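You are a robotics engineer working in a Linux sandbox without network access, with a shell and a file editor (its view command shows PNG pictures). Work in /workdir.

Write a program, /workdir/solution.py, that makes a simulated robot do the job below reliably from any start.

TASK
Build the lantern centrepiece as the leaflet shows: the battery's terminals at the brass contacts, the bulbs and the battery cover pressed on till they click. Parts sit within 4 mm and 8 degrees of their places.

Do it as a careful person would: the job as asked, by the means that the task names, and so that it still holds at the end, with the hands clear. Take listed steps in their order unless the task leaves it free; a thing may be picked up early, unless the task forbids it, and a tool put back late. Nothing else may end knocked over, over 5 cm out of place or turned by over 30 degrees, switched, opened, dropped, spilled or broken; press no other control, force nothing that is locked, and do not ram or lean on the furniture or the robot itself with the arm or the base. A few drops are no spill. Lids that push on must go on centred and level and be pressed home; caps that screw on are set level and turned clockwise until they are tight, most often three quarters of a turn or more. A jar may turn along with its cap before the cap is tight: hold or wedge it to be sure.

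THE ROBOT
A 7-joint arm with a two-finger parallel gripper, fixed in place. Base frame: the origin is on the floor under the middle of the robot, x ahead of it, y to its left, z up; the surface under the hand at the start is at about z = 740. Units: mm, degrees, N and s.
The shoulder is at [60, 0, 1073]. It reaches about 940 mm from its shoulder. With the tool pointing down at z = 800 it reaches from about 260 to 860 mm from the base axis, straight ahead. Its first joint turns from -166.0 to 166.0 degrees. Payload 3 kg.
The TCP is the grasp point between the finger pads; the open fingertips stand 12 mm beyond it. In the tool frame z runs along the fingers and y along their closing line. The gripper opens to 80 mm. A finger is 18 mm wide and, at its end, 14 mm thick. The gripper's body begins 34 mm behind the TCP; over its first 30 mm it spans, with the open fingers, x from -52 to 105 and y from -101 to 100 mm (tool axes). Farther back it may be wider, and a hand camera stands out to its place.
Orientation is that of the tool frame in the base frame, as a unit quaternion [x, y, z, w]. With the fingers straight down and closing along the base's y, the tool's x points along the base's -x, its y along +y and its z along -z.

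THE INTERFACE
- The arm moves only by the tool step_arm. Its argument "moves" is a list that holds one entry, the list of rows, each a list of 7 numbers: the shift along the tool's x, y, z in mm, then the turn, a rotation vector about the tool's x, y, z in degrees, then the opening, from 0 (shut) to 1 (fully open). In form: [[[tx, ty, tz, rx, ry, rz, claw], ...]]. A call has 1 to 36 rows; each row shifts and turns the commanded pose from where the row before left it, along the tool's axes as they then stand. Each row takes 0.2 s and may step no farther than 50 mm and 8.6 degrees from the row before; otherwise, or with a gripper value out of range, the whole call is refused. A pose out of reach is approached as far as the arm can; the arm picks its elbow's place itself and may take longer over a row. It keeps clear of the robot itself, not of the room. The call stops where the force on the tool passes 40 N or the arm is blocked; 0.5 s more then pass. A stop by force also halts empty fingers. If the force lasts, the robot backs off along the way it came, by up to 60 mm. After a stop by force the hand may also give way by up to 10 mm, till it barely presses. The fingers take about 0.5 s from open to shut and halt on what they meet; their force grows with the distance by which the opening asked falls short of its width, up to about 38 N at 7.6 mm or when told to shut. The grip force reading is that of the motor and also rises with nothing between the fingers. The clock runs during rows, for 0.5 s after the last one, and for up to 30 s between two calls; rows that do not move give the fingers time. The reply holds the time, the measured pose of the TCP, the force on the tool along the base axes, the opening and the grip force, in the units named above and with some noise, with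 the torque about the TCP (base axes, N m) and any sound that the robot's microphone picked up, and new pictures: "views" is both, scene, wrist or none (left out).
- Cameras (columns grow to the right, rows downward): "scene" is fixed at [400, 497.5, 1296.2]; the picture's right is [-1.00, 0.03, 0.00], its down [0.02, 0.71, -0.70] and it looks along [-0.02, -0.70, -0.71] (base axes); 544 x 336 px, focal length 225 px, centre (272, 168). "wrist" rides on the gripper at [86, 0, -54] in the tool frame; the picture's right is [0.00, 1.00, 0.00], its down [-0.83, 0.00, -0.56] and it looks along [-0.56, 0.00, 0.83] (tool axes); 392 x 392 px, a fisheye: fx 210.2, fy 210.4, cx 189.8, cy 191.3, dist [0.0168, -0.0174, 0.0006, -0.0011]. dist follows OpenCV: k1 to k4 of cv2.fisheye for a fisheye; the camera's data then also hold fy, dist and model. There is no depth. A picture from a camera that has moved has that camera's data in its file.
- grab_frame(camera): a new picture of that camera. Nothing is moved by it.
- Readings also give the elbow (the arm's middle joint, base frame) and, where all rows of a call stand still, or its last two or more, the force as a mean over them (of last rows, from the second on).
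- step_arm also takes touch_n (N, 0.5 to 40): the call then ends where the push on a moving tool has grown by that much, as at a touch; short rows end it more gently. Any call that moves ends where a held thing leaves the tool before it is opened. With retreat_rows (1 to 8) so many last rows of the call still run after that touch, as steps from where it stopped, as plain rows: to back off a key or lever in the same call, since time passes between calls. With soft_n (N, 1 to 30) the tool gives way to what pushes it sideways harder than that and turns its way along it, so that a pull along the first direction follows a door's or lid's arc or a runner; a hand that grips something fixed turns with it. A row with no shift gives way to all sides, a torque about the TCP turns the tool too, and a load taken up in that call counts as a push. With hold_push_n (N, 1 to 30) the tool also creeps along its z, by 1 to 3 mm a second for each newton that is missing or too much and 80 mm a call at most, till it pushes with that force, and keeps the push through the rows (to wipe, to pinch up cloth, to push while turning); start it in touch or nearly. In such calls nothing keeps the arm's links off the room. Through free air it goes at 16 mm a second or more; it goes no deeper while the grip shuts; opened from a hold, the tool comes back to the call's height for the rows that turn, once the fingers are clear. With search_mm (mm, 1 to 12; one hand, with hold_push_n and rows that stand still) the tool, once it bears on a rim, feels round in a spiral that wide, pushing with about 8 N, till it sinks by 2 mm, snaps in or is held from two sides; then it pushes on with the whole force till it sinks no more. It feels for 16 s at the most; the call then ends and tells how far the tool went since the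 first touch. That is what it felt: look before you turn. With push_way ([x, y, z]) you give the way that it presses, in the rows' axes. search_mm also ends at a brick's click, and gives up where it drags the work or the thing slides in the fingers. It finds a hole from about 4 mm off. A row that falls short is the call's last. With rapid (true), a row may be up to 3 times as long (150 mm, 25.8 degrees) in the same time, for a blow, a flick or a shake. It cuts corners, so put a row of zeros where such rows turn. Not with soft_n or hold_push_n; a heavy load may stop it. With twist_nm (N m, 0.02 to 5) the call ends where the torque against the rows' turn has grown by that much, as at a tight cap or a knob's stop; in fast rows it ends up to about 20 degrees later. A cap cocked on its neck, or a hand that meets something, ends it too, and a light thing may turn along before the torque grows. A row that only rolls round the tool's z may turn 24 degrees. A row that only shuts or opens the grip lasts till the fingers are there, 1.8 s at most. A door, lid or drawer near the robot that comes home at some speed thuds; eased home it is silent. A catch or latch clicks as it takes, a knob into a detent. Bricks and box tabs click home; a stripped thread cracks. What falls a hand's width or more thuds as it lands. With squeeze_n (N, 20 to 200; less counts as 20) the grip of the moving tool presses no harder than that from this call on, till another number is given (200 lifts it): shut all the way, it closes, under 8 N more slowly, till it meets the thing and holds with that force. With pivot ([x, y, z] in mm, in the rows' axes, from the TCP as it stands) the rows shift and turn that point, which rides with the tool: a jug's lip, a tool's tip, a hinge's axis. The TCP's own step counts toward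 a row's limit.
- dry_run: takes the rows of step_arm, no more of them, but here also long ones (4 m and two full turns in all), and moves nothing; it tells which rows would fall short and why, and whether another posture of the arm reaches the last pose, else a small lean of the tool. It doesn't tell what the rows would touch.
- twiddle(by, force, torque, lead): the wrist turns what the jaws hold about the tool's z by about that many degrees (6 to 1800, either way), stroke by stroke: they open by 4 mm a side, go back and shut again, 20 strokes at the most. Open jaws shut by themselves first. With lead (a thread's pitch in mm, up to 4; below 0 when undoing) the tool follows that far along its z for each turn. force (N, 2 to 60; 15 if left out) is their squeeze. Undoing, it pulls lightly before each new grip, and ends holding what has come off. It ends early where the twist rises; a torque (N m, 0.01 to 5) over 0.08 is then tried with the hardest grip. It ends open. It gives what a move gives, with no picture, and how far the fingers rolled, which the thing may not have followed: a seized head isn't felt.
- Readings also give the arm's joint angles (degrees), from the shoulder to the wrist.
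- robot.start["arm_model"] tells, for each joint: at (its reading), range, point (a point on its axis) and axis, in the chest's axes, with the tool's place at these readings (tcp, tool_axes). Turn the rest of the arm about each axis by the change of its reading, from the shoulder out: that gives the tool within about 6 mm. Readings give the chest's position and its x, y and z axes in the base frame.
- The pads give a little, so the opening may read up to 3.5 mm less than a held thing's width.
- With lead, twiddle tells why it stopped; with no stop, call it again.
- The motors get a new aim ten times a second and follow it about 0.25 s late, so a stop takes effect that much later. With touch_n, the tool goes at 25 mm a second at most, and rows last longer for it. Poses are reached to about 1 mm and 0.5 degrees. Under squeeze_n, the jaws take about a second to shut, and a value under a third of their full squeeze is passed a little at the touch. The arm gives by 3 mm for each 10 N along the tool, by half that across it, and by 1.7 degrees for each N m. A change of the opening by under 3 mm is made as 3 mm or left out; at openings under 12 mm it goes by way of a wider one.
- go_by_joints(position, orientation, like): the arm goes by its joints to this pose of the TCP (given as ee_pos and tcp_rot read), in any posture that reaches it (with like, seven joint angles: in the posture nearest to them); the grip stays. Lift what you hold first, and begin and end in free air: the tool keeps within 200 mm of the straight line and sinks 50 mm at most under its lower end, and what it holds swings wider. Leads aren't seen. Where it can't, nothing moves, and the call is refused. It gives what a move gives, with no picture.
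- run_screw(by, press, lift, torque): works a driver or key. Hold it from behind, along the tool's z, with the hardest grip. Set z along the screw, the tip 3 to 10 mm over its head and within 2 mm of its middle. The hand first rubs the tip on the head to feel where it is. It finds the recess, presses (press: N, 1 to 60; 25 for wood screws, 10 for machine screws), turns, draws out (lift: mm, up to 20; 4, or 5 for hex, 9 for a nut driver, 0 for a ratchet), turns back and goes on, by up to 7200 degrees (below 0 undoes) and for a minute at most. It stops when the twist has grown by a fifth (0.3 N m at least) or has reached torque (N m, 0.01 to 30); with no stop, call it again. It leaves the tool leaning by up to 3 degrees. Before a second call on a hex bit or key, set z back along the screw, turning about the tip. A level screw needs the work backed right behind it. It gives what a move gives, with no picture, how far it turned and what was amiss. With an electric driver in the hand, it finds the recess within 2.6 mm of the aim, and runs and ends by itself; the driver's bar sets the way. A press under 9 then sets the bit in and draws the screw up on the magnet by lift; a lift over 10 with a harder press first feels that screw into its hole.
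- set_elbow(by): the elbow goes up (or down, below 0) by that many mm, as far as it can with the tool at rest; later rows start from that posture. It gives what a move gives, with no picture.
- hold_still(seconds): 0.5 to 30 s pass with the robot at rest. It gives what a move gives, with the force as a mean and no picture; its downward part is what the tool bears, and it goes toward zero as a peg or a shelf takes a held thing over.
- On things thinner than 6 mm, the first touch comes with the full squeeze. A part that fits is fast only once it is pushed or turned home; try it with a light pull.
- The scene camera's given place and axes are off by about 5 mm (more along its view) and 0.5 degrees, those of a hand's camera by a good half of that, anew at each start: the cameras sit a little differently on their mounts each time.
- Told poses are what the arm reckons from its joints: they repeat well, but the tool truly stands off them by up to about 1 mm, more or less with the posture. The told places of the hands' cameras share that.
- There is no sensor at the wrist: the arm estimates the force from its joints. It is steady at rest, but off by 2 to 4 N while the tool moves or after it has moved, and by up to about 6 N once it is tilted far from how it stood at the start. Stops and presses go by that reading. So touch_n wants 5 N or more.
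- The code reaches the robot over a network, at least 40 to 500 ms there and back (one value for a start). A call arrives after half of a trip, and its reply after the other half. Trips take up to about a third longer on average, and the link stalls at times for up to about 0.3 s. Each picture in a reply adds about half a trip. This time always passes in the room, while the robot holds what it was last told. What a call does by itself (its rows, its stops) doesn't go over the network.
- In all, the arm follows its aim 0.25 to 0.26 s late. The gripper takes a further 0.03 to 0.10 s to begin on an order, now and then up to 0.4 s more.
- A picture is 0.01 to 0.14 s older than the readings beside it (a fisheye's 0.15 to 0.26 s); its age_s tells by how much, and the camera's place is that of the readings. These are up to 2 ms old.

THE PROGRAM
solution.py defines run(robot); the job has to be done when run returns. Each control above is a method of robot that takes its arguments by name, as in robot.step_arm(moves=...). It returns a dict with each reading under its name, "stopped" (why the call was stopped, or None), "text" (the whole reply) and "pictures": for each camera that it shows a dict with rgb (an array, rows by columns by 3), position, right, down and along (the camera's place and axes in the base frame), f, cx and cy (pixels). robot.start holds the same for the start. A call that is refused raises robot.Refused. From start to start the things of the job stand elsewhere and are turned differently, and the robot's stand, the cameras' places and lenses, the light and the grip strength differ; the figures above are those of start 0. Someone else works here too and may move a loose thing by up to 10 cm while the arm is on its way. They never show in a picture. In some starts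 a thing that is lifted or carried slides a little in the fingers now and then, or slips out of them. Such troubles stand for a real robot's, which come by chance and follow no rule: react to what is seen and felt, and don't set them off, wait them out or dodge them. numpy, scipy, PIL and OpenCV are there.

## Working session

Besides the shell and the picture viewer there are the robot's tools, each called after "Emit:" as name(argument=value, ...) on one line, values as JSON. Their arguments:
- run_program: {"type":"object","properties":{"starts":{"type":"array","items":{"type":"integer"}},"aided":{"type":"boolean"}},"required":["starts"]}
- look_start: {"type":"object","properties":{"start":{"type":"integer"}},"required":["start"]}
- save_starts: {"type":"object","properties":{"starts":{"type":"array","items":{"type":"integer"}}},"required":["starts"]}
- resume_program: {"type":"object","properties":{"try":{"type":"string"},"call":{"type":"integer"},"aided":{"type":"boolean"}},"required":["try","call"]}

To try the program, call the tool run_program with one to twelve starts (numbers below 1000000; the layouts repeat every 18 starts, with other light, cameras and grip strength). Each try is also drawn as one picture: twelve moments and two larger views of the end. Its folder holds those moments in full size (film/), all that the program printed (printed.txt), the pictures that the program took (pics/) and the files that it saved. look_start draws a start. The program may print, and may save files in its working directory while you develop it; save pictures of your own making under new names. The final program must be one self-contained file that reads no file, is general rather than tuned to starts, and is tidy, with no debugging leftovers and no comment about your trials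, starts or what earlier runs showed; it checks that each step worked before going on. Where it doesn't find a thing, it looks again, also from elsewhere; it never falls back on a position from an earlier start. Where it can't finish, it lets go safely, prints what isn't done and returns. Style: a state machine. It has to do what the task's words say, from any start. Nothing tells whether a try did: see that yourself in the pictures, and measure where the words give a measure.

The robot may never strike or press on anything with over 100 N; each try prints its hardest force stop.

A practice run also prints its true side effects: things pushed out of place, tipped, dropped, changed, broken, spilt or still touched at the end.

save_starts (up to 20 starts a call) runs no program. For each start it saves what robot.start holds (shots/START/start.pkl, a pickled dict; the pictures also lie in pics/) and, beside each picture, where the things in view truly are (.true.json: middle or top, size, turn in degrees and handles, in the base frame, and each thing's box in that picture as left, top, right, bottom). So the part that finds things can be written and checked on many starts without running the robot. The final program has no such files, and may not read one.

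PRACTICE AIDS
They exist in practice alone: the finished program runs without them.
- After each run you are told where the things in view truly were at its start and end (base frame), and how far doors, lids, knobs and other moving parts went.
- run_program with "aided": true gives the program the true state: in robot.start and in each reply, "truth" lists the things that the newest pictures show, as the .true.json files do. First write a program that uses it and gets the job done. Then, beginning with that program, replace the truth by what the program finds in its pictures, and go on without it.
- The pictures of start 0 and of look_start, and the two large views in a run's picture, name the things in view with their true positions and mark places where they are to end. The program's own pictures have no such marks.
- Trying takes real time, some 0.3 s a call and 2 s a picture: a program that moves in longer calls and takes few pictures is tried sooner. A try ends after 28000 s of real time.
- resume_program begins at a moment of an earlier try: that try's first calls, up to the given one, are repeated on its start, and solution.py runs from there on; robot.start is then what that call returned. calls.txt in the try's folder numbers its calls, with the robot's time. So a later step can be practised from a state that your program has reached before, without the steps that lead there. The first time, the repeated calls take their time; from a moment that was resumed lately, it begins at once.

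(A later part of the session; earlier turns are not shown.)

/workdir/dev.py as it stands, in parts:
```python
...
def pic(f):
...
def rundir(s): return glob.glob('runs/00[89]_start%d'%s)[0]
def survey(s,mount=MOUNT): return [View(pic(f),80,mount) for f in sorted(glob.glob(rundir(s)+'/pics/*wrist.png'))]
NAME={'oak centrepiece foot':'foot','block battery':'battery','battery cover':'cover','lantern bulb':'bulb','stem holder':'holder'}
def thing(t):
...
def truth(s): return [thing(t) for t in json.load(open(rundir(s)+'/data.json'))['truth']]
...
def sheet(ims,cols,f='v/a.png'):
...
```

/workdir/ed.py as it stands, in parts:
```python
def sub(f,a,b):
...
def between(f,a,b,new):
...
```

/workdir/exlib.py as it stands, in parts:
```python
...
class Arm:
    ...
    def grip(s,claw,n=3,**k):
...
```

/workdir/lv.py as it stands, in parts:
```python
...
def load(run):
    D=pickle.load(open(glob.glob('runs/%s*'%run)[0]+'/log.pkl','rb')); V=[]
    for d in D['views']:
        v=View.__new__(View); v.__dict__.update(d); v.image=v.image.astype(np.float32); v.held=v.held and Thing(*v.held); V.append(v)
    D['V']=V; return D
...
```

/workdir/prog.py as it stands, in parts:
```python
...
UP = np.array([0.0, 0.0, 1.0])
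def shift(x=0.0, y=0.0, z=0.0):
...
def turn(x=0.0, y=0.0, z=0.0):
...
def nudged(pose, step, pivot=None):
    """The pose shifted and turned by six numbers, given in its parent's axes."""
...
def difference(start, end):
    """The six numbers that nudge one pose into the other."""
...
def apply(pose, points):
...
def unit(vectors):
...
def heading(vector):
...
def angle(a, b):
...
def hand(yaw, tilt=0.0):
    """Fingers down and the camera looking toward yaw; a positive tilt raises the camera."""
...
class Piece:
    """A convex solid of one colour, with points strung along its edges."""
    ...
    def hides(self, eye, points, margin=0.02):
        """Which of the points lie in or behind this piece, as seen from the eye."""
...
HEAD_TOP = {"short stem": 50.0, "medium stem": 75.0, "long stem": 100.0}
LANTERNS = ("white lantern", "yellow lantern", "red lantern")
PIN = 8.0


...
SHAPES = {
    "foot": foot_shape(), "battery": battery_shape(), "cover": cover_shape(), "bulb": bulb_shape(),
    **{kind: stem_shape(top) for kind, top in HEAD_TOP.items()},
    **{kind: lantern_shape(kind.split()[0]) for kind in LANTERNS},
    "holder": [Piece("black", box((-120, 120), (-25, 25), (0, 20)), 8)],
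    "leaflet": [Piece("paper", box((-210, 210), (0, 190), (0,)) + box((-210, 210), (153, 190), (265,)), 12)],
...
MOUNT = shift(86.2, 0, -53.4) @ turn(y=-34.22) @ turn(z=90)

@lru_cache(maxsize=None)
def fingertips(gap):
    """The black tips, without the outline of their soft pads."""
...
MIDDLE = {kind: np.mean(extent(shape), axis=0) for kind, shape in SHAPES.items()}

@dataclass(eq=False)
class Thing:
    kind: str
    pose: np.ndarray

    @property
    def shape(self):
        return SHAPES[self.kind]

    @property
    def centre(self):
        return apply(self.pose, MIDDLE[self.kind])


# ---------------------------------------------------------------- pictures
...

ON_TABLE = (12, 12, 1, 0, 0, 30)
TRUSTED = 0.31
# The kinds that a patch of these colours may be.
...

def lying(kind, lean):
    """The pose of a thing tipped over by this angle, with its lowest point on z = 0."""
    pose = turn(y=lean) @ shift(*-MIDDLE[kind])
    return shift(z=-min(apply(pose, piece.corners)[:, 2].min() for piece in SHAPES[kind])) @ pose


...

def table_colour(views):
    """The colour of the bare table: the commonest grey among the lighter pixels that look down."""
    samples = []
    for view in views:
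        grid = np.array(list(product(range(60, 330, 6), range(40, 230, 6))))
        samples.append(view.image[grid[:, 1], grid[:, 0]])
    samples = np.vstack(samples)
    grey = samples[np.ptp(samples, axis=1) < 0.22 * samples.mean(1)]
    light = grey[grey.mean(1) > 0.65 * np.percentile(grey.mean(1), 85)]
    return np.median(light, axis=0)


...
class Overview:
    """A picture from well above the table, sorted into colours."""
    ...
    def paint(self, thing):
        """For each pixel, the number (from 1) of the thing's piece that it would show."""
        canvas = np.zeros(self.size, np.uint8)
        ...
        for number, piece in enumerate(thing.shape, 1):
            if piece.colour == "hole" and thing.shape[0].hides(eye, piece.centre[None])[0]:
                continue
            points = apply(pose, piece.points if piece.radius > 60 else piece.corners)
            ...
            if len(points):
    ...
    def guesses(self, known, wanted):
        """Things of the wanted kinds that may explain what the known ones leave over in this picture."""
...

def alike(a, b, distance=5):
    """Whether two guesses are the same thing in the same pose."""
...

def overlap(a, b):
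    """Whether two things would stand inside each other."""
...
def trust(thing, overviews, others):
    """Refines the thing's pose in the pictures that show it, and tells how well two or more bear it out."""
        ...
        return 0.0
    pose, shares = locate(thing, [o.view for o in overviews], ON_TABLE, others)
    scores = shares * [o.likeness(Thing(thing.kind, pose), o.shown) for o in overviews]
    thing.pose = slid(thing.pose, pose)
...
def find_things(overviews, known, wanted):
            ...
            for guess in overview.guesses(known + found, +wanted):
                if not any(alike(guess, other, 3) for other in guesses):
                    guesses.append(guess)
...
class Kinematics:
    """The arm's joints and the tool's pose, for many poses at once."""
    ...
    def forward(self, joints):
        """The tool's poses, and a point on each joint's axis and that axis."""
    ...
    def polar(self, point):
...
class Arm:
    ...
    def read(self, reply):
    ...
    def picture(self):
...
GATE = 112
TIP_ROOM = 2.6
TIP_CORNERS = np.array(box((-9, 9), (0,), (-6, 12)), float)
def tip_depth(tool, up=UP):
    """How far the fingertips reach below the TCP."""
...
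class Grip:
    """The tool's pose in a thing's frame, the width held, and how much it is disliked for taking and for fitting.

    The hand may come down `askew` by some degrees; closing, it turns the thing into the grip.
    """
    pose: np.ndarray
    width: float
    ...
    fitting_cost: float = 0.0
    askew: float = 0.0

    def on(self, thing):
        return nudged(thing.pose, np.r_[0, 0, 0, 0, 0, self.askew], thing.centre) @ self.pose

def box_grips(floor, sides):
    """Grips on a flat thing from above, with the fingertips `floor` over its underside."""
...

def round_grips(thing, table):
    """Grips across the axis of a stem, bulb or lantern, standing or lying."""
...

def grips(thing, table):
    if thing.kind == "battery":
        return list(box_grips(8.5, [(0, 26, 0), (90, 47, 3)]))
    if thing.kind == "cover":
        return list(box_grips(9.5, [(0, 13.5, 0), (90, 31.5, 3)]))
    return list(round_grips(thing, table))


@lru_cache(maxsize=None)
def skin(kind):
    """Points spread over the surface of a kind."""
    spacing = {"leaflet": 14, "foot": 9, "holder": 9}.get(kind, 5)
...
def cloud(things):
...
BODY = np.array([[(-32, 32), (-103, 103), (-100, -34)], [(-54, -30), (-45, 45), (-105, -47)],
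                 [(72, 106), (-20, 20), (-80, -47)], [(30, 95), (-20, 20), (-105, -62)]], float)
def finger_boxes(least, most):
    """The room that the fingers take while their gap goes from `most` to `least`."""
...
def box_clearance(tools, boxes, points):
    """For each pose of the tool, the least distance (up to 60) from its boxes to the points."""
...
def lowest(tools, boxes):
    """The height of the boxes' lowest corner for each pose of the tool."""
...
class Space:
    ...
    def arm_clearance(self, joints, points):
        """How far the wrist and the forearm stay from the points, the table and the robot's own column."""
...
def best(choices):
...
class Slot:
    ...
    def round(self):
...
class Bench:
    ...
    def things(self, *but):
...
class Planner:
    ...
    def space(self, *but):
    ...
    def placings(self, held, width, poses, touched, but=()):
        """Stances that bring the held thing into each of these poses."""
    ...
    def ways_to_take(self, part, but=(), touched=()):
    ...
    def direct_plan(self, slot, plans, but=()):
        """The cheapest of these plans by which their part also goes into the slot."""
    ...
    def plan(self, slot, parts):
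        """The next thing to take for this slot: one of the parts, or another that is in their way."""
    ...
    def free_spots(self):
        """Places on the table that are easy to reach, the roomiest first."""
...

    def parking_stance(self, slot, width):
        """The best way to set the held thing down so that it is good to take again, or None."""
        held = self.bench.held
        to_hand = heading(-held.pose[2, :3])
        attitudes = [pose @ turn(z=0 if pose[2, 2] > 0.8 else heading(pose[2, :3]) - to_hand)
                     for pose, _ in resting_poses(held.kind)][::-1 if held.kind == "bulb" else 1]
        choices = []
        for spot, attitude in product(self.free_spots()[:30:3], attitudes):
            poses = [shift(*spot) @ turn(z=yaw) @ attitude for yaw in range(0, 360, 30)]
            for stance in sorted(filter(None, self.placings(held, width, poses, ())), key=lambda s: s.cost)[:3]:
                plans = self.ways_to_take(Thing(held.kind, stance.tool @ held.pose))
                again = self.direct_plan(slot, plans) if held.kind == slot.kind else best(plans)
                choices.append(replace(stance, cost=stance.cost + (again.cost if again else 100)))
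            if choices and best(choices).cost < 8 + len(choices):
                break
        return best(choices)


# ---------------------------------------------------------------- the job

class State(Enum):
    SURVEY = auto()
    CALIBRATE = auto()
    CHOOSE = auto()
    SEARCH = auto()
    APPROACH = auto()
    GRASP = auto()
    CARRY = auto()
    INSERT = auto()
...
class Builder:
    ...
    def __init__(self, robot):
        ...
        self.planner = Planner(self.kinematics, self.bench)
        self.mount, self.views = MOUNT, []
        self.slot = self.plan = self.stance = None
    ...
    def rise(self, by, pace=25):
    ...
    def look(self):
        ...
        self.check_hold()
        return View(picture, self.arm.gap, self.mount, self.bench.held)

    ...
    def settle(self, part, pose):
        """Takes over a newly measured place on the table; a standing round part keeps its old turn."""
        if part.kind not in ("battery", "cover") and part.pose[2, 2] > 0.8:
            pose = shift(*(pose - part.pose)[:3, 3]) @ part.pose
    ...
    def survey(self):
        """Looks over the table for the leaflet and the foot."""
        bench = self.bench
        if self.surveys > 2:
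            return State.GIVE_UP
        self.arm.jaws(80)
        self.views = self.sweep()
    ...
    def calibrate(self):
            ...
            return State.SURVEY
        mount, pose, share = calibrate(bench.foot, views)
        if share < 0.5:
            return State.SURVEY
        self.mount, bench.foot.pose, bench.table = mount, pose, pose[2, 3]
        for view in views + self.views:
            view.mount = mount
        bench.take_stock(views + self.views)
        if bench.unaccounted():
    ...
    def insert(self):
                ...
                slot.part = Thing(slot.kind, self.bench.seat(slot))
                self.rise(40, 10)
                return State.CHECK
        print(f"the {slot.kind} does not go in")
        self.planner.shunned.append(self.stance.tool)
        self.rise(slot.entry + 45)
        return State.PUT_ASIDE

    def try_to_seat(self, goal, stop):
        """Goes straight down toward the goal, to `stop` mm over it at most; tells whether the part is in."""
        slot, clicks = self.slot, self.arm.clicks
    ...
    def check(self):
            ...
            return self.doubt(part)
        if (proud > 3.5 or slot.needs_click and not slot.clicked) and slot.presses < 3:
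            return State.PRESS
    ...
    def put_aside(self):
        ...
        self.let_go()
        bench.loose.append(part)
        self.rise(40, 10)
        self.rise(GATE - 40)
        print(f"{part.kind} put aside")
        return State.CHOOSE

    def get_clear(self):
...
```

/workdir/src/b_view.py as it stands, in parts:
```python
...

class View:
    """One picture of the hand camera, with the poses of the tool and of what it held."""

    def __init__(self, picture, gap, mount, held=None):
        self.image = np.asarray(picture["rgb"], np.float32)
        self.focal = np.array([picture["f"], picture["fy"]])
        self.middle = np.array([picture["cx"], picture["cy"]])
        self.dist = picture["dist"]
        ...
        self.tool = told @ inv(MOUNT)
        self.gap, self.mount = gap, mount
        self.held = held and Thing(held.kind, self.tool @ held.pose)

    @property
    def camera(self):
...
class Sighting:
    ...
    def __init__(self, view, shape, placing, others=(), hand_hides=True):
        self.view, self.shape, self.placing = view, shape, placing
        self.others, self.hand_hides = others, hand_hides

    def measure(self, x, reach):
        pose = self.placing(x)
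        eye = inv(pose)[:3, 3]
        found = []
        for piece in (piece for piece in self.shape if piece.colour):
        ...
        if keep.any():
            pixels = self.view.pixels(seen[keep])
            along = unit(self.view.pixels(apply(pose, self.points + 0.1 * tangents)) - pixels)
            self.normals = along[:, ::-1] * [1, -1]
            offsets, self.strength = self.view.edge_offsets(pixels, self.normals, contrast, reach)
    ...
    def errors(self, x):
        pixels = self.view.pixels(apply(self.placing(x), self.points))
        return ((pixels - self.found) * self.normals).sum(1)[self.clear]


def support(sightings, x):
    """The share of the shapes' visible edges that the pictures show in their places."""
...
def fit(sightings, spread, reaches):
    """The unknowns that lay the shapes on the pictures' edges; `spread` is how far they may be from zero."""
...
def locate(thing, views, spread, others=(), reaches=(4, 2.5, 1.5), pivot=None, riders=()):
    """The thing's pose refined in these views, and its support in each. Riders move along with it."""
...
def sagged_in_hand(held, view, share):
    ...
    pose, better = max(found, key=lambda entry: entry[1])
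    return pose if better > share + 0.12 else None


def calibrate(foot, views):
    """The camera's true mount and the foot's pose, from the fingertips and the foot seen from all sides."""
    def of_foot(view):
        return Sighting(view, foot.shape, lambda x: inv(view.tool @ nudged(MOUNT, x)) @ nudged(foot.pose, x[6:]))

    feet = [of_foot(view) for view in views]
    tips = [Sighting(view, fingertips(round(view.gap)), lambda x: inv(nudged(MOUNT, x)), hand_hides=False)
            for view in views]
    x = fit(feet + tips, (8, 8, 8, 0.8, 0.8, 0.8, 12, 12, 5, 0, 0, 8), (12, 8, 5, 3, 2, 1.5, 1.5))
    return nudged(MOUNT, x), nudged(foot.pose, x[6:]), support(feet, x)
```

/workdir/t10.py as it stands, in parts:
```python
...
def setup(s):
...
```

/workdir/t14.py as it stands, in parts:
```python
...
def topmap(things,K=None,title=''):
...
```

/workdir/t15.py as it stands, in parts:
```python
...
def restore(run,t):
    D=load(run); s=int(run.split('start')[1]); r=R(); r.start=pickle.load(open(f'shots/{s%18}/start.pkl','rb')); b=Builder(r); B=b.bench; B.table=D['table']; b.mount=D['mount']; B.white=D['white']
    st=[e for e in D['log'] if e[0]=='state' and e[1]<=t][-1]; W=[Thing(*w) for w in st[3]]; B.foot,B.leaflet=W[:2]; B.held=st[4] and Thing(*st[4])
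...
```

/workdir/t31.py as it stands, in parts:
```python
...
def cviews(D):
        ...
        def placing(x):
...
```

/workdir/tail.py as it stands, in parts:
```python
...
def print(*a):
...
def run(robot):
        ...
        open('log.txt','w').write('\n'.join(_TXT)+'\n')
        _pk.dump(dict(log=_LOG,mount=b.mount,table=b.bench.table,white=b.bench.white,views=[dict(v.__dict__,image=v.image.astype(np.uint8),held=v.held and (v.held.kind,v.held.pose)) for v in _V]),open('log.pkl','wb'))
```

```bash
cd /workdir && export OMP_NUM_THREADS=1 OPENBLAS_NUM_THREADS=1 && python3 - <<'E'
from ed import *
sub('b_view.py','''class View:
    """One picture of the hand camera, with the poses of the tool and of what it held."""

    def __init__(self, picture, gap, mount, held=None):
        self.image = np.asarray(picture["rgb"], np.float32)
        self.focal = np.array([picture["f"], picture["fy"]])
''','''@dataclass
class Optics:
    """How the hand camera sits on the tool, and its focal length as a share of the told one."""
    mount: np.ndarray
    zoom: float = 1.0


class View:
    """One picture of the hand camera, with the poses of the tool and of what it held."""

    def __init__(self, picture, gap, optics, held=None):
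        self.image = np.asarray(picture["rgb"], np.float32)
        self.told_focal = np.array([picture["f"], picture["fy"]])
''')
sub('b_view.py','''        self.gap, self.mount = gap, mount
        self.held = held and Thing(held.kind, self.tool @ held.pose)

''','''        self.gap, self.optics = gap, optics
        self.held = held and Thing(held.kind, self.tool @ held.pose)

    @property
    def focal(self):
        return self.optics.zoom * self.told_focal

    @property
    def mount(self):
        return self.optics.mount

''')
sub('b_view.py','''        self.others, self.hand_hides = others, hand_hides

''','''        self.others, self.hand_hides = others, hand_hides

    def pixels(self, x, points):
        return self.view.pixels(apply(self.placing(x), points))

''')
sub('b_view.py','''            pixels = self.view.pixels(seen[keep])
            along = unit(self.view.pixels(apply(pose, self.points + 0.1 * tangents)) - pixels)
''','''            pixels = self.pixels(x, self.points)
            along = unit(self.pixels(x, self.points + 0.1 * tangents) - pixels)
''')
sub('b_view.py','''        pixels = self.view.pixels(apply(self.placing(x), self.points))
        return ((pixels - self.found) * self.normals).sum(1)[self.clear]
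''','''        return ((self.pixels(x, self.points) - self.found) * self.normals).sum(1)[self.clear]


class ZoomedSighting(Sighting):
    """A sighting whose last unknown is the error of the focal length, in per cent."""

    def pixels(self, x, points):
        return self.view.middle + (1 + x[-1] / 100) * (super().pixels(x, points) - self.view.middle)
''')
between('b_view.py','def calibrate(','','''def calibrate(foot, views):
    """The camera's mount and zoom and the foot's pose, from the fingertips and the foot seen from all sides."""
    def of_foot(view):
        return ZoomedSighting(view, foot.shape, lambda x: inv(view.tool @ nudged(MOUNT, x)) @ nudged(foot.pose, x[6:]))

    feet = [of_foot(view) for view in views]
    tips = [ZoomedSighting(view, fingertips(round(view.gap)), lambda x: inv(nudged(MOUNT, x)), hand_hides=False)
            for view in views]
    x = fit(feet + tips, (8, 8, 8, 0.8, 0.8, 0.8, 12, 12, 5, 0, 0, 8, 2), (12, 8, 5, 3, 2, 1.5, 1.5))
    return nudged(MOUNT, x), 1 + x[-1] / 100, nudged(foot.pose, x[6:]), support(feet, x)


''')
sub('b_view.py','if better > share + 0.12 else','if better > max(share + 0.12, 0.45) else')
sub('g_job.py','self.mount, self.views = MOUNT, []','self.optics, self.views = Optics(MOUNT), []')
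sub('g_job.py','self.arm.gap, self.mount, self.bench.held)','self.arm.gap, self.optics, self.bench.held)')
sub('g_job.py','''        mount, pose, share = calibrate(bench.foot, views)
        if share < 0.5:
            return State.SURVEY
        self.mount, bench.foot.pose, bench.table = mount, pose, pose[2, 3]
        for view in views + self.views:
            view.mount = mount
''','''        mount, zoom, pose, share = calibrate(bench.foot, views)
        if share < 0.5:
            return State.SURVEY
        self.optics.mount, self.optics.zoom = mount, zoom * self.optics.zoom
        bench.foot.pose, bench.table = pose, pose[2, 3]
''')
sub('g_job.py','if (proud > 3.5 or slot.needs_click and not slot.clicked) and slot.presses < 3:','if (not slot.clicked if slot.needs_click else proud > 3.5) and slot.presses < 3:')
sub('c_find.py','''ON_TABLE = (12, 12, 1, 0, 0, 30)
''','')
sub('c_find.py','''    pose, shares = locate(thing, [o.view for o in overviews], ON_TABLE, others)
''','''    spread = (12, 12, 8 if thing.kind == "foot" else 1, 0, 0, 30)
    pose, shares = locate(thing, [o.view for o in overviews], spread, others)
''')
s=open('tail.py').read()
s=s.replace("mount=b.mount,","mount=b.optics.mount,zoom=b.optics.zoom,").replace("dict(v.__dict__,image=","dict(v.__dict__,optics=None,image=")
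open('tail.py','w').write(s)
s=open('lv.py').read()
s=s.replace("""        v=View.__new__(View); v.__dict__.update(d);""","""        v=View.__new__(View); d.pop('mount',0); d.setdefault('told_focal',d.pop('focal',None)); v.__dict__.update(d); v.optics=O;""").replace("'rb')); V=[]","'rb')); V=[]; O=D['optics']=Optics(D['mount'],D.get('zoom',1.))")
open('lv.py','w').write(s)
s=open('t15.py').read().replace("b.mount=D['mount']","b.optics=D['optics']"); open('t15.py','w').write(s)
s=open('dev.py').read().replace("View(pic(f),80,mount)","View(pic(f),80,Optics(mount))"); open('dev.py','w').write(s)
E
./build.sh tail.py; cat > t33.py <<'E'
from t31 import *
import prog
F=prog.fingertips
def one(a):
    run,dx,dz=a
    D=load(run); f,V=cviews(D); D['optics'].mount=MOUNT; D['optics'].zoom=1
    prog.fingertips=lru_cache(None)(lambda g:[Piece(p.colour,p.corners+[dx,0,dz],1.2 if p.colour else 10) for p in F(g)])
    m,z,p,s=prog.calibrate(f,V); return np.r_[difference(MOUNT,m),100*z-100,p[2,3]-740,s]
if __name__=='__main__':
    from multiprocessing import Pool
    runs=[r[5:] for r in sorted(glob.glob('runs/014*')+glob.glob('runs/013*')+glob.glob('runs/012_start4*')+glob.glob('runs/011*'))]
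    for dx,dz in ((0,0),(0,.9),(-.5,.9),(.5,.9)):
        R=np.array(Pool(2).map(one,[(r,dx,dz) for r in runs])); print(dx,dz,'mean',R.mean(0),'sd z %.2f'%R[:,7].std(),'sup %.4f'%R[:,8].mean())
    print(R[:,6].round(1))
E
python3 t33.py
```

```text
0 0 mean [-0.11 -0.63  0.17 -0.13 -0.04 -0.15 -0.13 -0.9   0.93] sd z 0.35 sup 0.9259
0 0.9 mean [-0.2  -0.64  1.47 -0.13 -0.14 -0.15 -0.39 -1.44  0.92] sd z 0.34 sup 0.9205
-0.5 0.9 mean [-0.94 -0.64  1.53 -0.14 -0.03 -0.15 -0.64 -1.14  0.92] sd z 0.36 sup 0.9222
0.5 0.9 mean [ 0.55 -0.64  1.4  -0.13 -0.25 -0.15 -0.15 -1.74  0.92] sd z 0.34 sup 0.9162
[ 0.   0.2  0.3 -0.3  0.5  0.  -0.1 -0.3 -0.2  0.1 -0.4  0.1 -0.6  0.1  0.  -0.2 -2.  -0.3  0.3]
```

```bash
cd /workdir && export OMP_NUM_THREADS=1 OPENBLAS_NUM_THREADS=1 && cat > t33.py <<'E'
from t31 import *
import prog
F=prog.fingertips
def one(a):
    run,dx,dy,dz=a
    D=load(run); f,V=cviews(D); D['optics'].mount=MOUNT; D['optics'].zoom=1
    prog.fingertips=lru_cache(None)(lambda g:[Piece(p.colour,p.corners+[dx,dy*np.sign(p.centre[1]),dz],1.2 if p.colour else 10) for p in F(g)])
    m,z,p,s=prog.calibrate(f,V); return np.r_[difference(MOUNT,m),100*z-100,p[2,3]-740,s]
if __name__=='__main__':
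    from multiprocessing import Pool
    runs=[r[5:] for r in sorted(glob.glob('runs/014*')+glob.glob('runs/013*')+glob.glob('runs/012_start4*')+glob.glob('runs/011*'))]
    for d in ((0,.4,0),(0,.7,0),(0,0,-1),(-.5,0,-.8),(-.3,.3,-.4)):
        R=np.array(Pool(2).map(one,[(r,*d) for r in runs])); print(d,'mean',R.mean(0),'sd z %.2f'%R[:,7].std(),'sup %.4f'%R[:,8].mean())
E
python3 t33.py
```

```text
(0, 0.4, 0) mean [ 0.85 -0.65 -0.51 -0.13 -0.14 -0.15  0.31 -1.07  0.92] sd z 0.34 sup 0.9241
(0, 0.7, 0) mean [ 1.59 -0.65 -1.02 -0.13 -0.2  -0.15  0.64 -1.19  0.92] sd z 0.34 sup 0.9207
(0, 0, -1) mean [-0.02 -0.64 -1.29 -0.13  0.07 -0.15  0.17 -0.33  0.92] sd z 0.38 sup 0.9239
(-0.5, 0, -0.8) mean [-0.78 -0.63 -0.94 -0.13  0.16 -0.14 -0.12 -0.15  0.92] sd z 0.42 sup 0.9222
(-0.3, 0.3, -0.4) mean [ 0.2  -0.64 -0.88 -0.13 -0.   -0.15  0.17 -0.61  0.93] sd z 0.36 sup 0.9254
```

```bash
cd /workdir && export OMP_NUM_THREADS=1 OPENBLAS_NUM_THREADS=1 && python3 - <<'E'
from ed import *
sub('b_view.py','''    x = fit(feet + tips, (8, 8, 8, 0.8, 0.8, 0.8, 12, 12, 5, 0, 0, 8, 2), (12, 8, 5, 3, 2, 1.5, 1.5))
''','''    free, level = (fit(feet + tips, (8, 8, 8, 0.8, 0.8, 0.8, 12, 12, height, 0, 0, 8, 2), (12, 8, 5, 3, 2, 1.5, 1.5))
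                   for height in (5, 0.1))
    x = level if abs(free[8]) < 2.5 else free
''')
sub('b_view.py','''    """The camera's mount and zoom and the foot's pose, from the fingertips and the foot seen from all sides."""
''','''    """The camera's mount and zoom and the foot's pose, from the fingertips and the foot seen from all sides.

    The table's given height is kept unless the pictures speak against it.
    """
''')
sub('e_plan.py','TIP_ROOM = 2.6','TIP_ROOM = 1.8')
between('c_find.py','def lying(','def table_colour(','''def grounded(kind, pose):
    """The pose shifted so that the thing's middle is over the origin and its lowest point on z = 0."""
    lowest_z = min(apply(pose, piece.corners)[:, 2].min() for piece in SHAPES[kind])
    return shift(*-apply(pose, MIDDLE[kind])[:2], -lowest_z) @ pose


@lru_cache(maxsize=None)
def resting_poses(kind):
    """The ways in which a kind may rest with its middle over the origin, upright first: (pose, does its turn show)."""
    if kind in HEAD_TOP:
        tipped = [turn(y=90 - np.degrees(np.arctan(8 / (HEAD_TOP[kind] - 12))))]
    elif kind in LANTERNS:
        tipped = [turn(y=90)]
    else:
        tipped = {"bulb": [turn(y=93)], "cover": [turn(x=180), turn(x=149)],
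                  "battery": [turn(x=180), turn(x=90), turn(x=-90), turn(y=-90)]}.get(kind, [])
    return [(shift(*-MIDDLE[kind][:2]), kind in ANGULAR)] + [(grounded(kind, pose), True) for pose in tipped]


''')
sub('a_geom.py','''PIN = 8.0
''','''ANGULAR = ("foot", "holder", "battery", "cover")
PIN = 8.0
''')
sub('c_find.py','''            if piece.colour == "hole" and thing.shape[0].hides(eye, piece.centre[None])[0]:
''','''            if number > 1 and thing.shape[0].hides(eye, piece.centre[None])[0]:
''')
between('c_find.py','def alike(','def overlap(','''def alike(a, b):
    """Whether two guesses are the same thing in the same pose."""
    if a.kind != b.kind or norm(a.centre - b.centre) > 3:
        return False
    along, up = (a.pose[:3, axis] @ b.pose[:3, axis] for axis in (0, 2))
    if a.kind in ANGULAR:
        return min(up, abs(along) if a.kind in ("holder", "cover") else along) > 0.94
    return (abs(up) if a.kind in LANTERNS else up) > 0.94


''')
sub('c_find.py','alike(guess, other, 3)','alike(guess, other)')
sub('e_plan.py','''    The hand may come down `askew` by some degrees; closing, it turns the thing into the grip.
''','''    The hand may come down `askew` by some degrees; closing, it turns the thing into the grip.
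    With `set_down`, the thing is to be let go on the table with the hand at that tilt.
''')
sub('e_plan.py','''    askew: float = 0.0

''','''    askew: float = 0.0
    set_down: float = None

''')
sub('e_plan.py','''def round_grips(''','''def tipping_grips(thing, table):
    """Grips on a battery or cover that is not face up; a hand that starts with its camera low can tip it over."""
    axis = int(abs(thing.pose[2, 0]) > 0.5)
    width, off_centre, raised = (59.5, 18, 78) if thing.kind == "cover" else ((47, 26)[axis], 0, 50)
    for half_turn, tilt in product((90, -90), (-28, -22, 0, 20, 40)):
        yaw = heading(thing.pose[:3, axis]) + half_turn
        to_camera = hand(yaw)[:3, 0]
        tool = shift(*thing.centre + off_centre * to_camera) @ hand(yaw, tilt)
        tool[2, 3] = max(tool[2, 3], table + TIP_ROOM + tip_depth(tool))
        if tilt < 0 and to_camera @ thing.pose[:3, 2] > -0.3:
            yield Grip(inv(thing.pose) @ tool, width, tilt + 28, np.inf, set_down=raised)
        else:
            yield Grip(inv(thing.pose) @ tool, width, 30 + abs(tilt) / 5, np.inf, set_down=tilt)


def round_grips(''')
between('e_plan.py','def grips(','@lru_cache','''def grips(thing, table):
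    if thing.kind not in ANGULAR:
        return list(round_grips(thing, table))
    if thing.pose[2, 2] < 0.8:
        return list(tipping_grips(thing, table))
    if thing.kind == "battery":
        return list(box_grips(5, [(0, 26, 0), (90, 47, 3)]))
    return list(box_grips(8.3, [(0, 13.5, 0), (90, 31.5, 3)]))


''')
between('f_map.py','    def parking_stance(','','''    def parking_stance(self, slot, width):
        """The best way to set the held thing down so that it is good to take again, or None."""
        held = self.bench.held
        to_hand = heading(-held.pose[2, :3])
        attitudes = [pose @ turn(z=0 if pose[2, 2] > 0.8 else heading(pose[2, :3]) - to_hand)
                     for pose, _ in resting_poses(held.kind)[:1 if held.kind in ANGULAR else None]]
        choices = []
        for spot, attitude in product(self.free_spots()[:30:3], attitudes[::-1 if held.kind == "bulb" else 1]):
            for stance in self.stances_to_set_down(spot, attitude, width)[:3]:
                plans = self.ways_to_take(Thing(held.kind, stance.tool @ held.pose))
                again = self.direct_plan(slot, plans) if held.kind == slot.kind else best(plans)
                choices.append(replace(stance, cost=stance.cost + (again.cost if again else 100)))
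            if choices and best(choices).cost < 8 + len(choices):
                break
        return best(choices)

    def tipping_stance(self, tilt, width):
        """The best way to set the held thing down with the hand at this tilt, or None."""
        attitude = grounded(self.bench.held.kind, hand(0, tilt) @ self.bench.held.pose)
        return best(sum((self.stances_to_set_down(spot, attitude, width) for spot in self.free_spots()[:15:3]), []))

    def stances_to_set_down(self, spot, attitude, width):
        """Stances that set the held thing on the spot in this attitude, turned any way; the best first."""
        poses = [shift(*spot) @ turn(z=yaw) @ attitude for yaw in range(0, 360, 30)]
        return sorted(filter(None, self.placings(self.bench.held, width, poses, ())), key=lambda stance: stance.cost)


''')
sub('g_job.py','''        bench = self.bench
        self.plan.aside = True
        self.stance = self.planner.parking_stance(self.slot, self.held_width)
''','''        bench, tilt = self.bench, self.plan.grip.set_down
        self.plan.aside = True
        if tilt is None:
            self.stance = self.planner.parking_stance(self.slot, self.held_width)
        else:
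            self.stance = self.planner.tipping_stance(tilt, self.held_width)
''')
sub('g_job.py','''        bench.loose.append(part)
        self.rise(40, 10)
        self.rise(GATE - 40)
        print(f"{part.kind} put aside")
        return State.CHOOSE
''','''        self.rise(40, 10)
        self.rise(GATE - 40)
        print(f"{part.kind} put aside")
        if tilt is not None:
            self.suspect_spot = part.centre
            return State.SEARCH
        bench.loose.append(part)
        return State.CHOOSE
''')
sub('g_job.py','''if part.kind not in ("battery", "cover") and part.pose''','''if part.kind not in ANGULAR and part.pose''')
E
./build.sh tail.py; cat > t34.py <<'E'
from lv import *
import prog
def scores(D,V,kind,known=()):
    O=[Overview(v,D['white'],D['table']) for v in V]; G=[]
    for o in O:
        for g in o.guesses(list(known),Counter([kind])):
            if not any(alike(g,h) for h in G): G.append(g)
    S=[(trust(g,O,list(known)),g) for g in G]; S.sort(key=lambda s:-s[0]); out=[]; seen=[]
    for s,g in S:
        if s>.15 and not any(alike(g,h) for h in seen): seen.append(g); out.append('%.2f(z%d,x%d,%d)'%(s,angle(g.pose[:3,2],UP),angle(g.pose[:3,0],UP),heading(g.pose[:3,0])))
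    return '%s n%d '%(kind[:3],len(G))+' '.join(out[:3])
def one(run):
    D=load(run); t0=[e[1] for e in D['log'] if e[0]=='state' and e[2]=='calibrate'][0]; V=[v for v in D['V'] if v.t<=t0]; st=[e for e in D['log'] if e[0]=='state' and e[2]=='calibrate'][0]
    K=[Thing(*w) for w in st[3][:2]]
    return run+' '+scores(D,V,'battery',K)+' | '+scores(D,V,'cover',K)
if __name__=='__main__':
    from multiprocessing import Pool
    for o in Pool(2).map(one,[r[5:] for r in sorted(glob.glob('runs/014*')+glob.glob('runs/013*')+glob.glob('runs/011*'))],1): print(o)
    D=load('014_start70')
    for ii in ((21,22,23),(27,28,29)): print(scores(D,[D['V'][i] for i in ii],'battery'))
E
time python3 t34.py
```

```text
011_start1 bat n52 0.70(z0,x90,-83) 0.50(z180,x90,-83) 0.48(z180,x89,96) | cov n106 0.73(z0,x89,24) 0.36(z148,x90,115) 0.36(z149,x90,24)
011_start17 bat n108 0.66(z0,x89,-50) 0.47(z180,x89,-50) 0.43(z180,x90,129) | cov n236 0.68(z0,x90,-43) 0.49(z180,x90,47) 0.46(z180,x89,90)
011_start2 bat n75 0.72(z0,x89,2) 0.51(z180,x89,2) 0.45(z180,x90,-177) | cov n113 0.70(z0,x89,82) 0.44(z149,x89,82) 0.40(z0,x90,-7)
011_start3 bat n88 0.57(z0,x90,98) 0.40(z89,x90,98) 0.39(z180,x89,-79) | cov n185 0.46(z0,x90,35) 0.39(z180,x89,90) 0.34(z180,x90,0)
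011_start4 bat n111 0.17(z0,x90,-133) 0.17(z180,x90,-133) 0.16(z180,x89,46) | cov n319 0.69(z0,x90,-75) 0.47(z148,x89,105) 0.47(z180,x89,-75)
011_start5 bat n108 0.74(z0,x89,-17) 0.57(z180,x89,-17) 0.51(z180,x90,162) | cov n165 0.74(z0,x90,21) 0.50(z180,x90,-69) 0.48(z180,x89,-159)
013_start43 bat n87 0.75(z0,x90,2) 0.56(z180,x89,2) 0.51(z180,x90,-177) | cov n184 0.75(z0,x90,76) 0.54(z180,x90,76) 0.47(z0,x90,-13)
013_start44 bat n102 0.67(z0,x89,-74) 0.49(z180,x89,-74) 0.45(z180,x90,105) | cov n145 0.69(z0,x90,88) 0.54(z0,x90,-2) 0.48(z180,x89,-91)
013_start45 bat n71 0.60(z0,x89,177) 0.39(z180,x89,-2) 0.36(z180,x90,177) | cov n137 0.66(z0,x90,-95) 0.46(z0,x90,-5) 0.40(z180,x89,-95)
013_start53 bat n145 0.68(z0,x89,-49) 0.49(z180,x89,-50) 0.45(z180,x90,131) | cov n205 0.70(z0,x90,-42) 0.55(z180,x90,-132) 0.49(z180,x90,-43)
014_start64 bat n74 0.64(z0,x89,154) 0.42(z180,x89,-25) 0.38(z180,x90,154) | cov n190 0.70(z0,x90,-24) 0.47(z180,x90,-114) 0.40(z180,x90,-24)
014_start65 bat n87 0.69(z0,x89,-21) 0.52(z180,x89,-21) 0.47(z180,x90,158) | cov n122 0.70(z0,x90,73) 0.53(z0,x90,-16) 0.49(z180,x89,74)
014_start66 bat n89 0.60(z0,x90,-168) 0.39(z180,x89,11) 0.37(z180,x90,-168) | cov n140 0.67(z0,x89,-153) 0.40(z149,x89,117) 0.40(z0,x90,-63)
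014_start67 bat n47 0.62(z0,x89,-125) 0.39(z180,x89,54) 0.37(z180,x90,-125) | cov n132 0.64(z0,x90,-78) 0.50(z180,x89,-79) 0.48(z0,x90,10)
014_start68 bat n97 0.72(z0,x90,175) 0.44(z180,x90,-5) 0.43(z180,x90,174) | cov n212 0.62(z0,x90,-164) 0.42(z0,x90,-74) 0.39(z180,x90,16)
014_start69 bat n126 0.61(z0,x89,-13) 0.45(z180,x89,-12) 0.41(z180,x90,167) | cov n157 0.69(z0,x89,-63) 0.43(z0,x90,26) 0.39(z148,x90,116)
014_start70 bat n99 0.71(z0,x89,-98) 0.54(z180,x89,-98) 0.49(z180,x90,81) | cov n126 0.69(z0,x90,84) 0.54(z180,x90,-5) 0.51(z180,x89,-95)
bat n17 0.69(z180,x89,24) 0.63(z180,x90,-155) 0.40(z0,x89,-155)
bat n18 0.68(z180,x89,32) 0.62(z180,x90,-147) 0.39(z0,x89,32)
real	2m10.281s
user	4m1.170s
sys	0m3.228s
```

```bash
cd /workdir && export OMP_NUM_THREADS=1 OPENBLAS_NUM_THREADS=1 && cat t21.py t14.py t10.py; python3 - <<'E'
from dev import *
for t in truth(19):
    if 'lantern' in t.kind or t.kind in('leaflet','foot'): print(t.kind,t.centre.round(0),round(heading(t.pose[:3,0])))
s=pickle.load(open('shots/1/start.pkl','rb')); K=Kinematics(s); print(K.shoulder,K.low,K.high); print(K.points,K.axes,K.tool)
E
```

```text
from t19 import *
from scipy.optimize import minimize
b=setup(19); B=b.bench; K=b.kinematics
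L=max([t for t in B.loose if t.kind=='yellow lantern'],key=lambda t:norm(t.centre[:2])); be=K.polar(L.centre)[0]; rad=turn(z=be)[:3,0]
ev=cloud([B.leaflet]); fb=finger_boxes(51,63); sp=b.planner.space()
def cons(v,short):
    j=v[None,:7]; T=K.forward(j)[0]; c=apply(inv(T[0]),L.centre+v[7]*rad)
    return np.array([6-c[0],6+c[0],.1-c[1],.1+c[1],short-c[2],c[2],lowest(T,fb)[0]-B.table-2,lowest(T,BODY)[0]-B.table-3,box_clearance(T,BODY,ev)[0]-4,box_clearance(T,fb,ev)[0]-4,sp.arm_clearance(j,ev)[0]-3])
for short in (10,15):
  for j0 in ([-14,85,0,35,0,35,-100],[-14,85,0,35,0,35,80],[-24,90,37,30,24,44,77],[-24,90,37,30,24,44,-130],[-24,90,20,30,-24,30,-150]):
    r=minimize(lambda v:-v[7]/10,np.r_[j0,-50],constraints=dict(type='ineq',fun=lambda v:cons(v,short)/10),bounds=list(zip(K.low+3,K.high-3))+[(-200,50)],method='SLSQP',options=dict(maxiter=300,eps=1e-3))
    T=K.forward(r.x[None,:7])[0][0]; R=turn(z=-be)[:3,:3]@T[:3,:3]
    print(short,r.x.round(),cons(r.x,short).round(),'z',R[:,2],'y',R[:,1])
from t10 import *
def topmap(things,K=None,title=''):
    im=np.full((560,750,3),255,np.uint8); px=lambda p:(int(420-p[1]*.5),int(550-p[0]*.5))
    for t in things:
        for p in cloud([t]): h=int(min(255,max(0,(p[2]-740)*2))); cv2.circle(im,px(p),1,(h,100,255-h),-1)
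        cv2.putText(im,t.kind[:2]+t.kind[-1]+('%d'%K.polar(t.centre)[1] if K else ''),(px(t.centre)[0]+10,px(t.centre)[1]),0,.4,(0,0,0),1)
    if K: cv2.circle(im,px(K.shoulder),8,(255,0,0),-1)
    cv2.putText(im,title,(5,20),0,.7,(0,0,0),2); return im
if __name__=='__main__':
    ims=[]
    for s in map(int,sys.argv[1:]):
        b=setup(s); ims.append(topmap(b.things(),b.kinematics,str(s)))
    sheet(ims,2)
from dev import *
class R: pass
def setup(s):
    r=R(); r.start=pickle.load(open(f'shots/{s-18}/start.pkl','rb')); b=Builder(r); B=b.bench; B.table=739.3
    W=[Thing(*w) for w in pickle.load(open(f'v/world{s}.pkl','rb'))]; B.foot,B.leaflet,B.loose=W[0],W[1],W[2:]
    g=cloud(B.things())[:,:2]; B.ground=g[ConvexHull(g).vertices]
    return b
def tilt(T): return round(angle(T[:3,2],-UP)*np.sign(T[2,0]))
def play(b,verbose=False):
    B=b.bench; P=b.planner; out=[]; pose,joints=b.arm.pose,b.arm.joints
    def go(st,above,held):
        nonlocal pose,joints
        goal=replace(st,tool=shift(z=above)@st.tool)
        try: P.space().route(pose,joints,goal,40,held)
        except Trouble: out.append('NOROUTE')
        pose=shift(z=85)@st.tool; joints=b.kinematics.inverse(pose[None],st.joints)[0][0]
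    for _ in range(40):
        st=b.choose()
        if st is not State.APPROACH: break
        p=b.plan; go(p.stance,GATE,None); B.loose.remove(p.part); held=Thing(p.part.kind,inv(p.grip.pose)); pose=shift(z=GATE)@p.stance.tool
        if p.aside:
            B.held=held; k=P.parking_stance(b.slot,p.grip.width)
            out.append('ASIDE(%s r%d t%d c%d>%s)'%(p.part.kind,b.kinematics.polar(p.part.centre)[1],tilt(p.stance.tool),p.cost,k and '%d'%k.cost))
            if not k: break
            go(k,GATE-25,held); B.held=None; B.loose.append(Thing(held.kind,k.tool@held.pose)); continue
        f=P.fitting_stance(b.slot,held,p.grip.width); go(f,b.slot.entry+45,held)
        b.slot.part=Thing(b.slot.kind,B.seat(b.slot))
        if b.slot.kind=='bulb' and not P.pressing_stance(b.slot): out.append('NOPRESS')
        if verbose or p.cost>14: out.append('%s:%d/%d!%d'%(b.slot.kind,tilt(p.stance.tool),tilt(f.tool),p.cost))
    return st.name+(' '+b.slot.kind if b.slot else '')+' '+' '.join(out)
def one(s):
    t0=time.time(); r=play(setup(s)); print(s-18,'%ds'%(time.time()-t0),r,flush=True)
if __name__=='__main__':
    from multiprocessing import Pool
    Pool(2).map(one,[int(a)+18 for a in sys.argv[1:]] or range(18,36),1)
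foot [597.  66. 754.] -92
white lantern [ 738. -287.  764.] 17
yellow lantern [ 493. -202.  764.] 14
red lantern [ 658. -167.  764.] 67
yellow lantern [ 937. -166.  764.] 59
white lantern [ 496. -370.  764.] -151
[  59.9    -0.08 1073.1 ] [-164.  -99. -164.    6. -164.  -33. -209.] [164.  99. 164. 174. 164. 179. 119.]
[[  59.9    -0.08 1073.1 ]
 [  59.9    -0.08 1073.1 ]
 [  60.9     0.82 1389.1 ]
 [ 119.68   58.75 1388.7 ]
 [ 364.38  299.95 1198.5 ]
 [ 364.38  299.95 1198.5 ]
 [ 426.96  361.77 1091.4 ]] [[ 0.    0.    1.  ]
 [-0.69  0.72  0.  ]
 [ 0.    0.    1.  ]
 [-0.7   0.71  0.  ]
 [ 0.54  0.53 -0.66]
 [-0.7   0.71 -0.  ]
 [-0.   -0.   -1.  ]] [[ -1.    -0.    -0.   426.96]
 [ -0.     1.    -0.   361.67]
 [  0.    -0.    -1.   991.4 ]
 [  0.     0.     0.     1.  ]]
```

Emit:
look_start(start=1)

```text
time_s: 0.0
ee_pos: [427.1, 361.7, 991.4]
tcp_rot: [0.0, 1.0, 0.0, 0.0]
wrist_force: [0.0, 0.0, 0.0]
torque: [0.0, 0.0, 0.0]
finger_gap: 79.9
grip_force: 0.2
joint angles: [43.8, 0.2, 0.7, 130.9, 0.0, 48.9, 44.5]
elbow: [120.0, 58.9, 1389.0]
chest position: [-0.1, -0.1, 1073.1]
chest axes: [[1.0, 0.0004, 0.0], [-0.0004, 1.0, 0.0], [0.0, 0.0, 1.0]]
pictures: runs/015_start1/pics/000_scene.png, runs/015_start1/pics/000_wrist.png
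```

View /workdir/runs/015_start1/pics/000_scene.png

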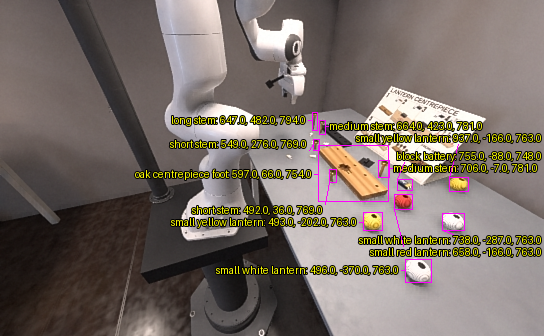

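```bash
cd /workdir && export OMP_NUM_THREADS=1 OPENBLAS_NUM_THREADS=1 && cat t19.py; python3 - <<'E'
from t14 import *
b=setup(19); B=b.bench
print(apply(B.leaflet.pose,[(-210,0,0),(210,0,0),(-210,190,0),(-210,153,265),(210,153,265)]))
L=max([t for t in B.loose if t.kind=='yellow lantern'],key=lambda t:norm(t.centre[:2])); print(apply(inv(B.leaflet.pose),L.centre))
sheet([topmap(B.things(),b.kinematics,'1')],1,'v/b.png')
E
```

```text
from t10 import *
def why(b,tools,width,touched,labels,but=(),top=12,rise=GATE):
    sp=b.planner.space(*but); K=b.kinematics; tools=np.array(tools)
    j,g=K.inverse(tools); T=K.forward(j)[0]; miss=norm((T-tools)[:,:3,3],axis=1); g2=K.inverse(shift(z=rise)@tools,j)[1]
    low=lowest(tools,BODY)-sp.table; ev=cloud(sp.things); ot=cloud([t for t in sp.things if t not in touched])
    arm=sp.arm_clearance(j,ev); fi=box_clearance(tools,finger_boxes(width,open_gap(width)),ot); bo=box_clearance(tools,BODY,ev)
    room=np.min([low,arm,fi,bo],0); sc=np.minimum(room,10)-miss-5*~g-5*~g2-np.maximum(40-j[:,3],0)/3
    for k in np.argsort(-sc)[:top]: print(labels[k],'ik',g[k],g2[k],'miss %.1f'%miss[k],j[k].round(),'low %.0f arm %.0f fing %.0f body %.0f'%(low[k],arm[k],fi[k],bo[k]))
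if __name__=='__main__':
    b=setup(19); B=b.bench
    L=max([t for t in B.loose if t.kind=='yellow lantern'],key=lambda t:norm(t.centre[:2])); print(L.centre,b.kinematics.polar(L.centre),b.kinematics.low,b.kinematics.high)
    be=b.kinematics.polar(L.centre)[0]
    lab=list(product((-15,0,15,165,180,195),(-60,-55,-50,-45,40,45,50,55,60),(0,6),(23.5,28)))
    why(b,[shift(*L.pose[:3,3])@shift(z=z)@hand(be+y,t)@shift(z=-s) for y,t,s,z in lab],51,[L],lab,but=[t for t in B.loose if 'lantern' not in t.kind and t.kind!='holder'])
    b=setup(35); B=b.bench
    L=max([t for t in B.loose if t.kind=='bulb'],key=lambda t:norm(t.centre[:2]-(60,0))); be=b.kinematics.polar(L.centre); print(L.centre,be,heading(L.pose[:3,2])-be[0])
    G=grips(L,B.table)
    why(b,[L.pose@g.pose for g in G],28,[L],[(g.width,tilt(L.pose@g.pose)) for g in G],but=[t for t in B.loose if t.kind in HEAD_TOP])
    print([(t.kind,(t.centre-L.centre).round()) for t in B.things() if norm(t.centre-L.centre)<250])
[[ 813.57  311.58  741.04]
 [ 822.61 -108.33  741.04]
 [1003.52  315.67  741.04]
 [ 966.53  314.87 1006.04]
 [ 975.57 -105.03 1006.04]]
[270.12 113.13  21.76]
```

View /workdir/v/b.png

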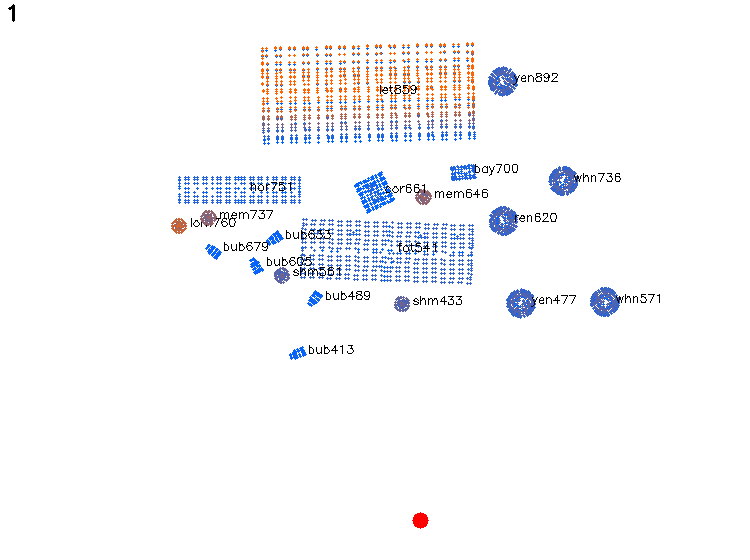

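```bash
cd /workdir && export OMP_NUM_THREADS=1 OPENBLAS_NUM_THREADS=1 && cat > t35.py <<'E'
from t19 import *
from scipy.optimize import minimize
b=setup(19); B=b.bench; K=b.kinematics; B.table=740
L=max([t for t in B.loose if t.kind=='yellow lantern'],key=lambda t:norm(t.centre[:2])); be=K.polar(L.centre)[0]; rad=turn(z=be)[:3,0]; C=L.centre.copy(); C[2]=763.5
ev=cloud([B.leaflet]); ev=ev[norm(ev-C,axis=1)<330]; sp=b.planner.space()
def cons(v,gap,ys,xs):
    fb=finger_boxes(45,gap)
    j=v[None,:7]; T=K.forward(j)[0]; c=apply(inv(T[0]),C)
    return np.array([xs-c[0],xs+c[0],ys-c[1],ys+c[1],v[7]-c[2],lowest(T,fb)[0]-B.table-2,lowest(T,BODY)[0]-B.table-3,box_clearance(T,BODY,ev)[0]-5,box_clearance(T,fb,ev)[0]-5,sp.arm_clearance(j,ev)[0]-3])
lo=K.low+4; lo[3]=33
for gap,ys,xs in ((62,.1,0.1),(62,.1,8),(70,5,8),(78,10,8)):
  R=[]
  for j0 in ([-14,85,0,35,0,35,-100],[-14,85,0,35,0,35,80],[-14,85,0,35,0,35,40],[-14,85,0,35,0,35,-50],[-24,90,37,35,24,44,77],[-24,90,37,35,24,44,-130],[-20,90,20,35,-24,30,-150],[-18,90,0,35,50,30,-150],[-18,90,0,35,-50,30,60]):
    r=minimize(lambda v:v[7]/10,np.r_[j0,50],constraints=dict(type='ineq',fun=lambda v:cons(v,gap,ys,xs)/10),bounds=list(zip(lo,K.high-4))+[(0,100)],method='SLSQP',options=dict(maxiter=200,eps=1e-3))
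    if cons(r.x,gap,ys,xs).min()>-.5: R.append(r.x)
  for x in sorted(R,key=lambda x:x[7])[:3]:
    T=K.forward(x[None,:7])[0][0]; Q=turn(z=-be)[:3,:3]@T[:3,:3]
    print(gap,x.round(),apply(inv(T),C).round(),cons(x,gap,ys,xs)[5:].round(),'z',Q[:,2],'y',Q[:,1],'x',Q[:,0])
E
time python3 t35.py
```

```text
62 [ -15.   86.    9.   33.   -0.   29. -107.   16.] [-0.  0. 16.] [-0.  6. -0. 45. 18.] z [ 0.54  0.11 -0.83] y [-0.82 -0.16 -0.55] x [ 0.19 -0.98  0.  ]
62 [160. -68. -27. 137. -59. -29. 106.   0.] [   -8.    -0. -1357.] [814. 733.  55.  55.   0.] z [-0.76  0.11  0.63] y [ 0.5  -0.52  0.69] x [-0.41 -0.85 -0.34]
62 [ -12.   86.    2.   33.    1.   28. -100.   16.] [-8.  0. 16.] [ 0.  5. -0. 47. 14.] z [ 0.55  0.02 -0.84] y [-0.83 -0.13 -0.55] x [ 0.12 -0.99  0.05]
70 [ -12.   86.    2.   33.    1.   26. -101.   17.] [-8.  5. 17.] [ 0.  5. -0. 47. 15.] z [ 0.57  0.03 -0.82] y [-0.81 -0.13 -0.57] x [ 0.12 -0.99  0.05]
70 [ -21.   88.   27.   33.  -23.   28. -101.   17.] [ 1.  5. 17.] [-0.  5. -0. 45. 18.] z [ 0.57  0.12 -0.81] y [-0.8  -0.17 -0.58] x [ 0.21 -0.98  0.  ]
78 [ 159.  -92. -154.   36.  158.  174. -205.    0.] [   4.  -10. -417.] [230. 157.  55.  55.   4.] z [-0.76 -0.13  0.63] y [0.23 0.86 0.46] x [ 0.6  -0.5   0.62]
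78 [-160.  -87.  130.   59. -147.  171.  111.    0.] [  -1.  -10. -461.] [258. 185.  55.  55.  36.] z [-0.71  0.33  0.63] y [0.67 0.59 0.45] x [ 0.22 -0.74  0.64]
78 [ -12.   86.    3.   33.    1.   24. -101.   18.] [-8. 10. 18.] [ 0.  5.  0. 47. 15.] z [ 0.6   0.03 -0.8 ] y [-0.79 -0.13 -0.6 ] x [ 0.12 -0.99  0.05]
real	0m26.156s
user	0m25.620s
sys	0m0.137s
```

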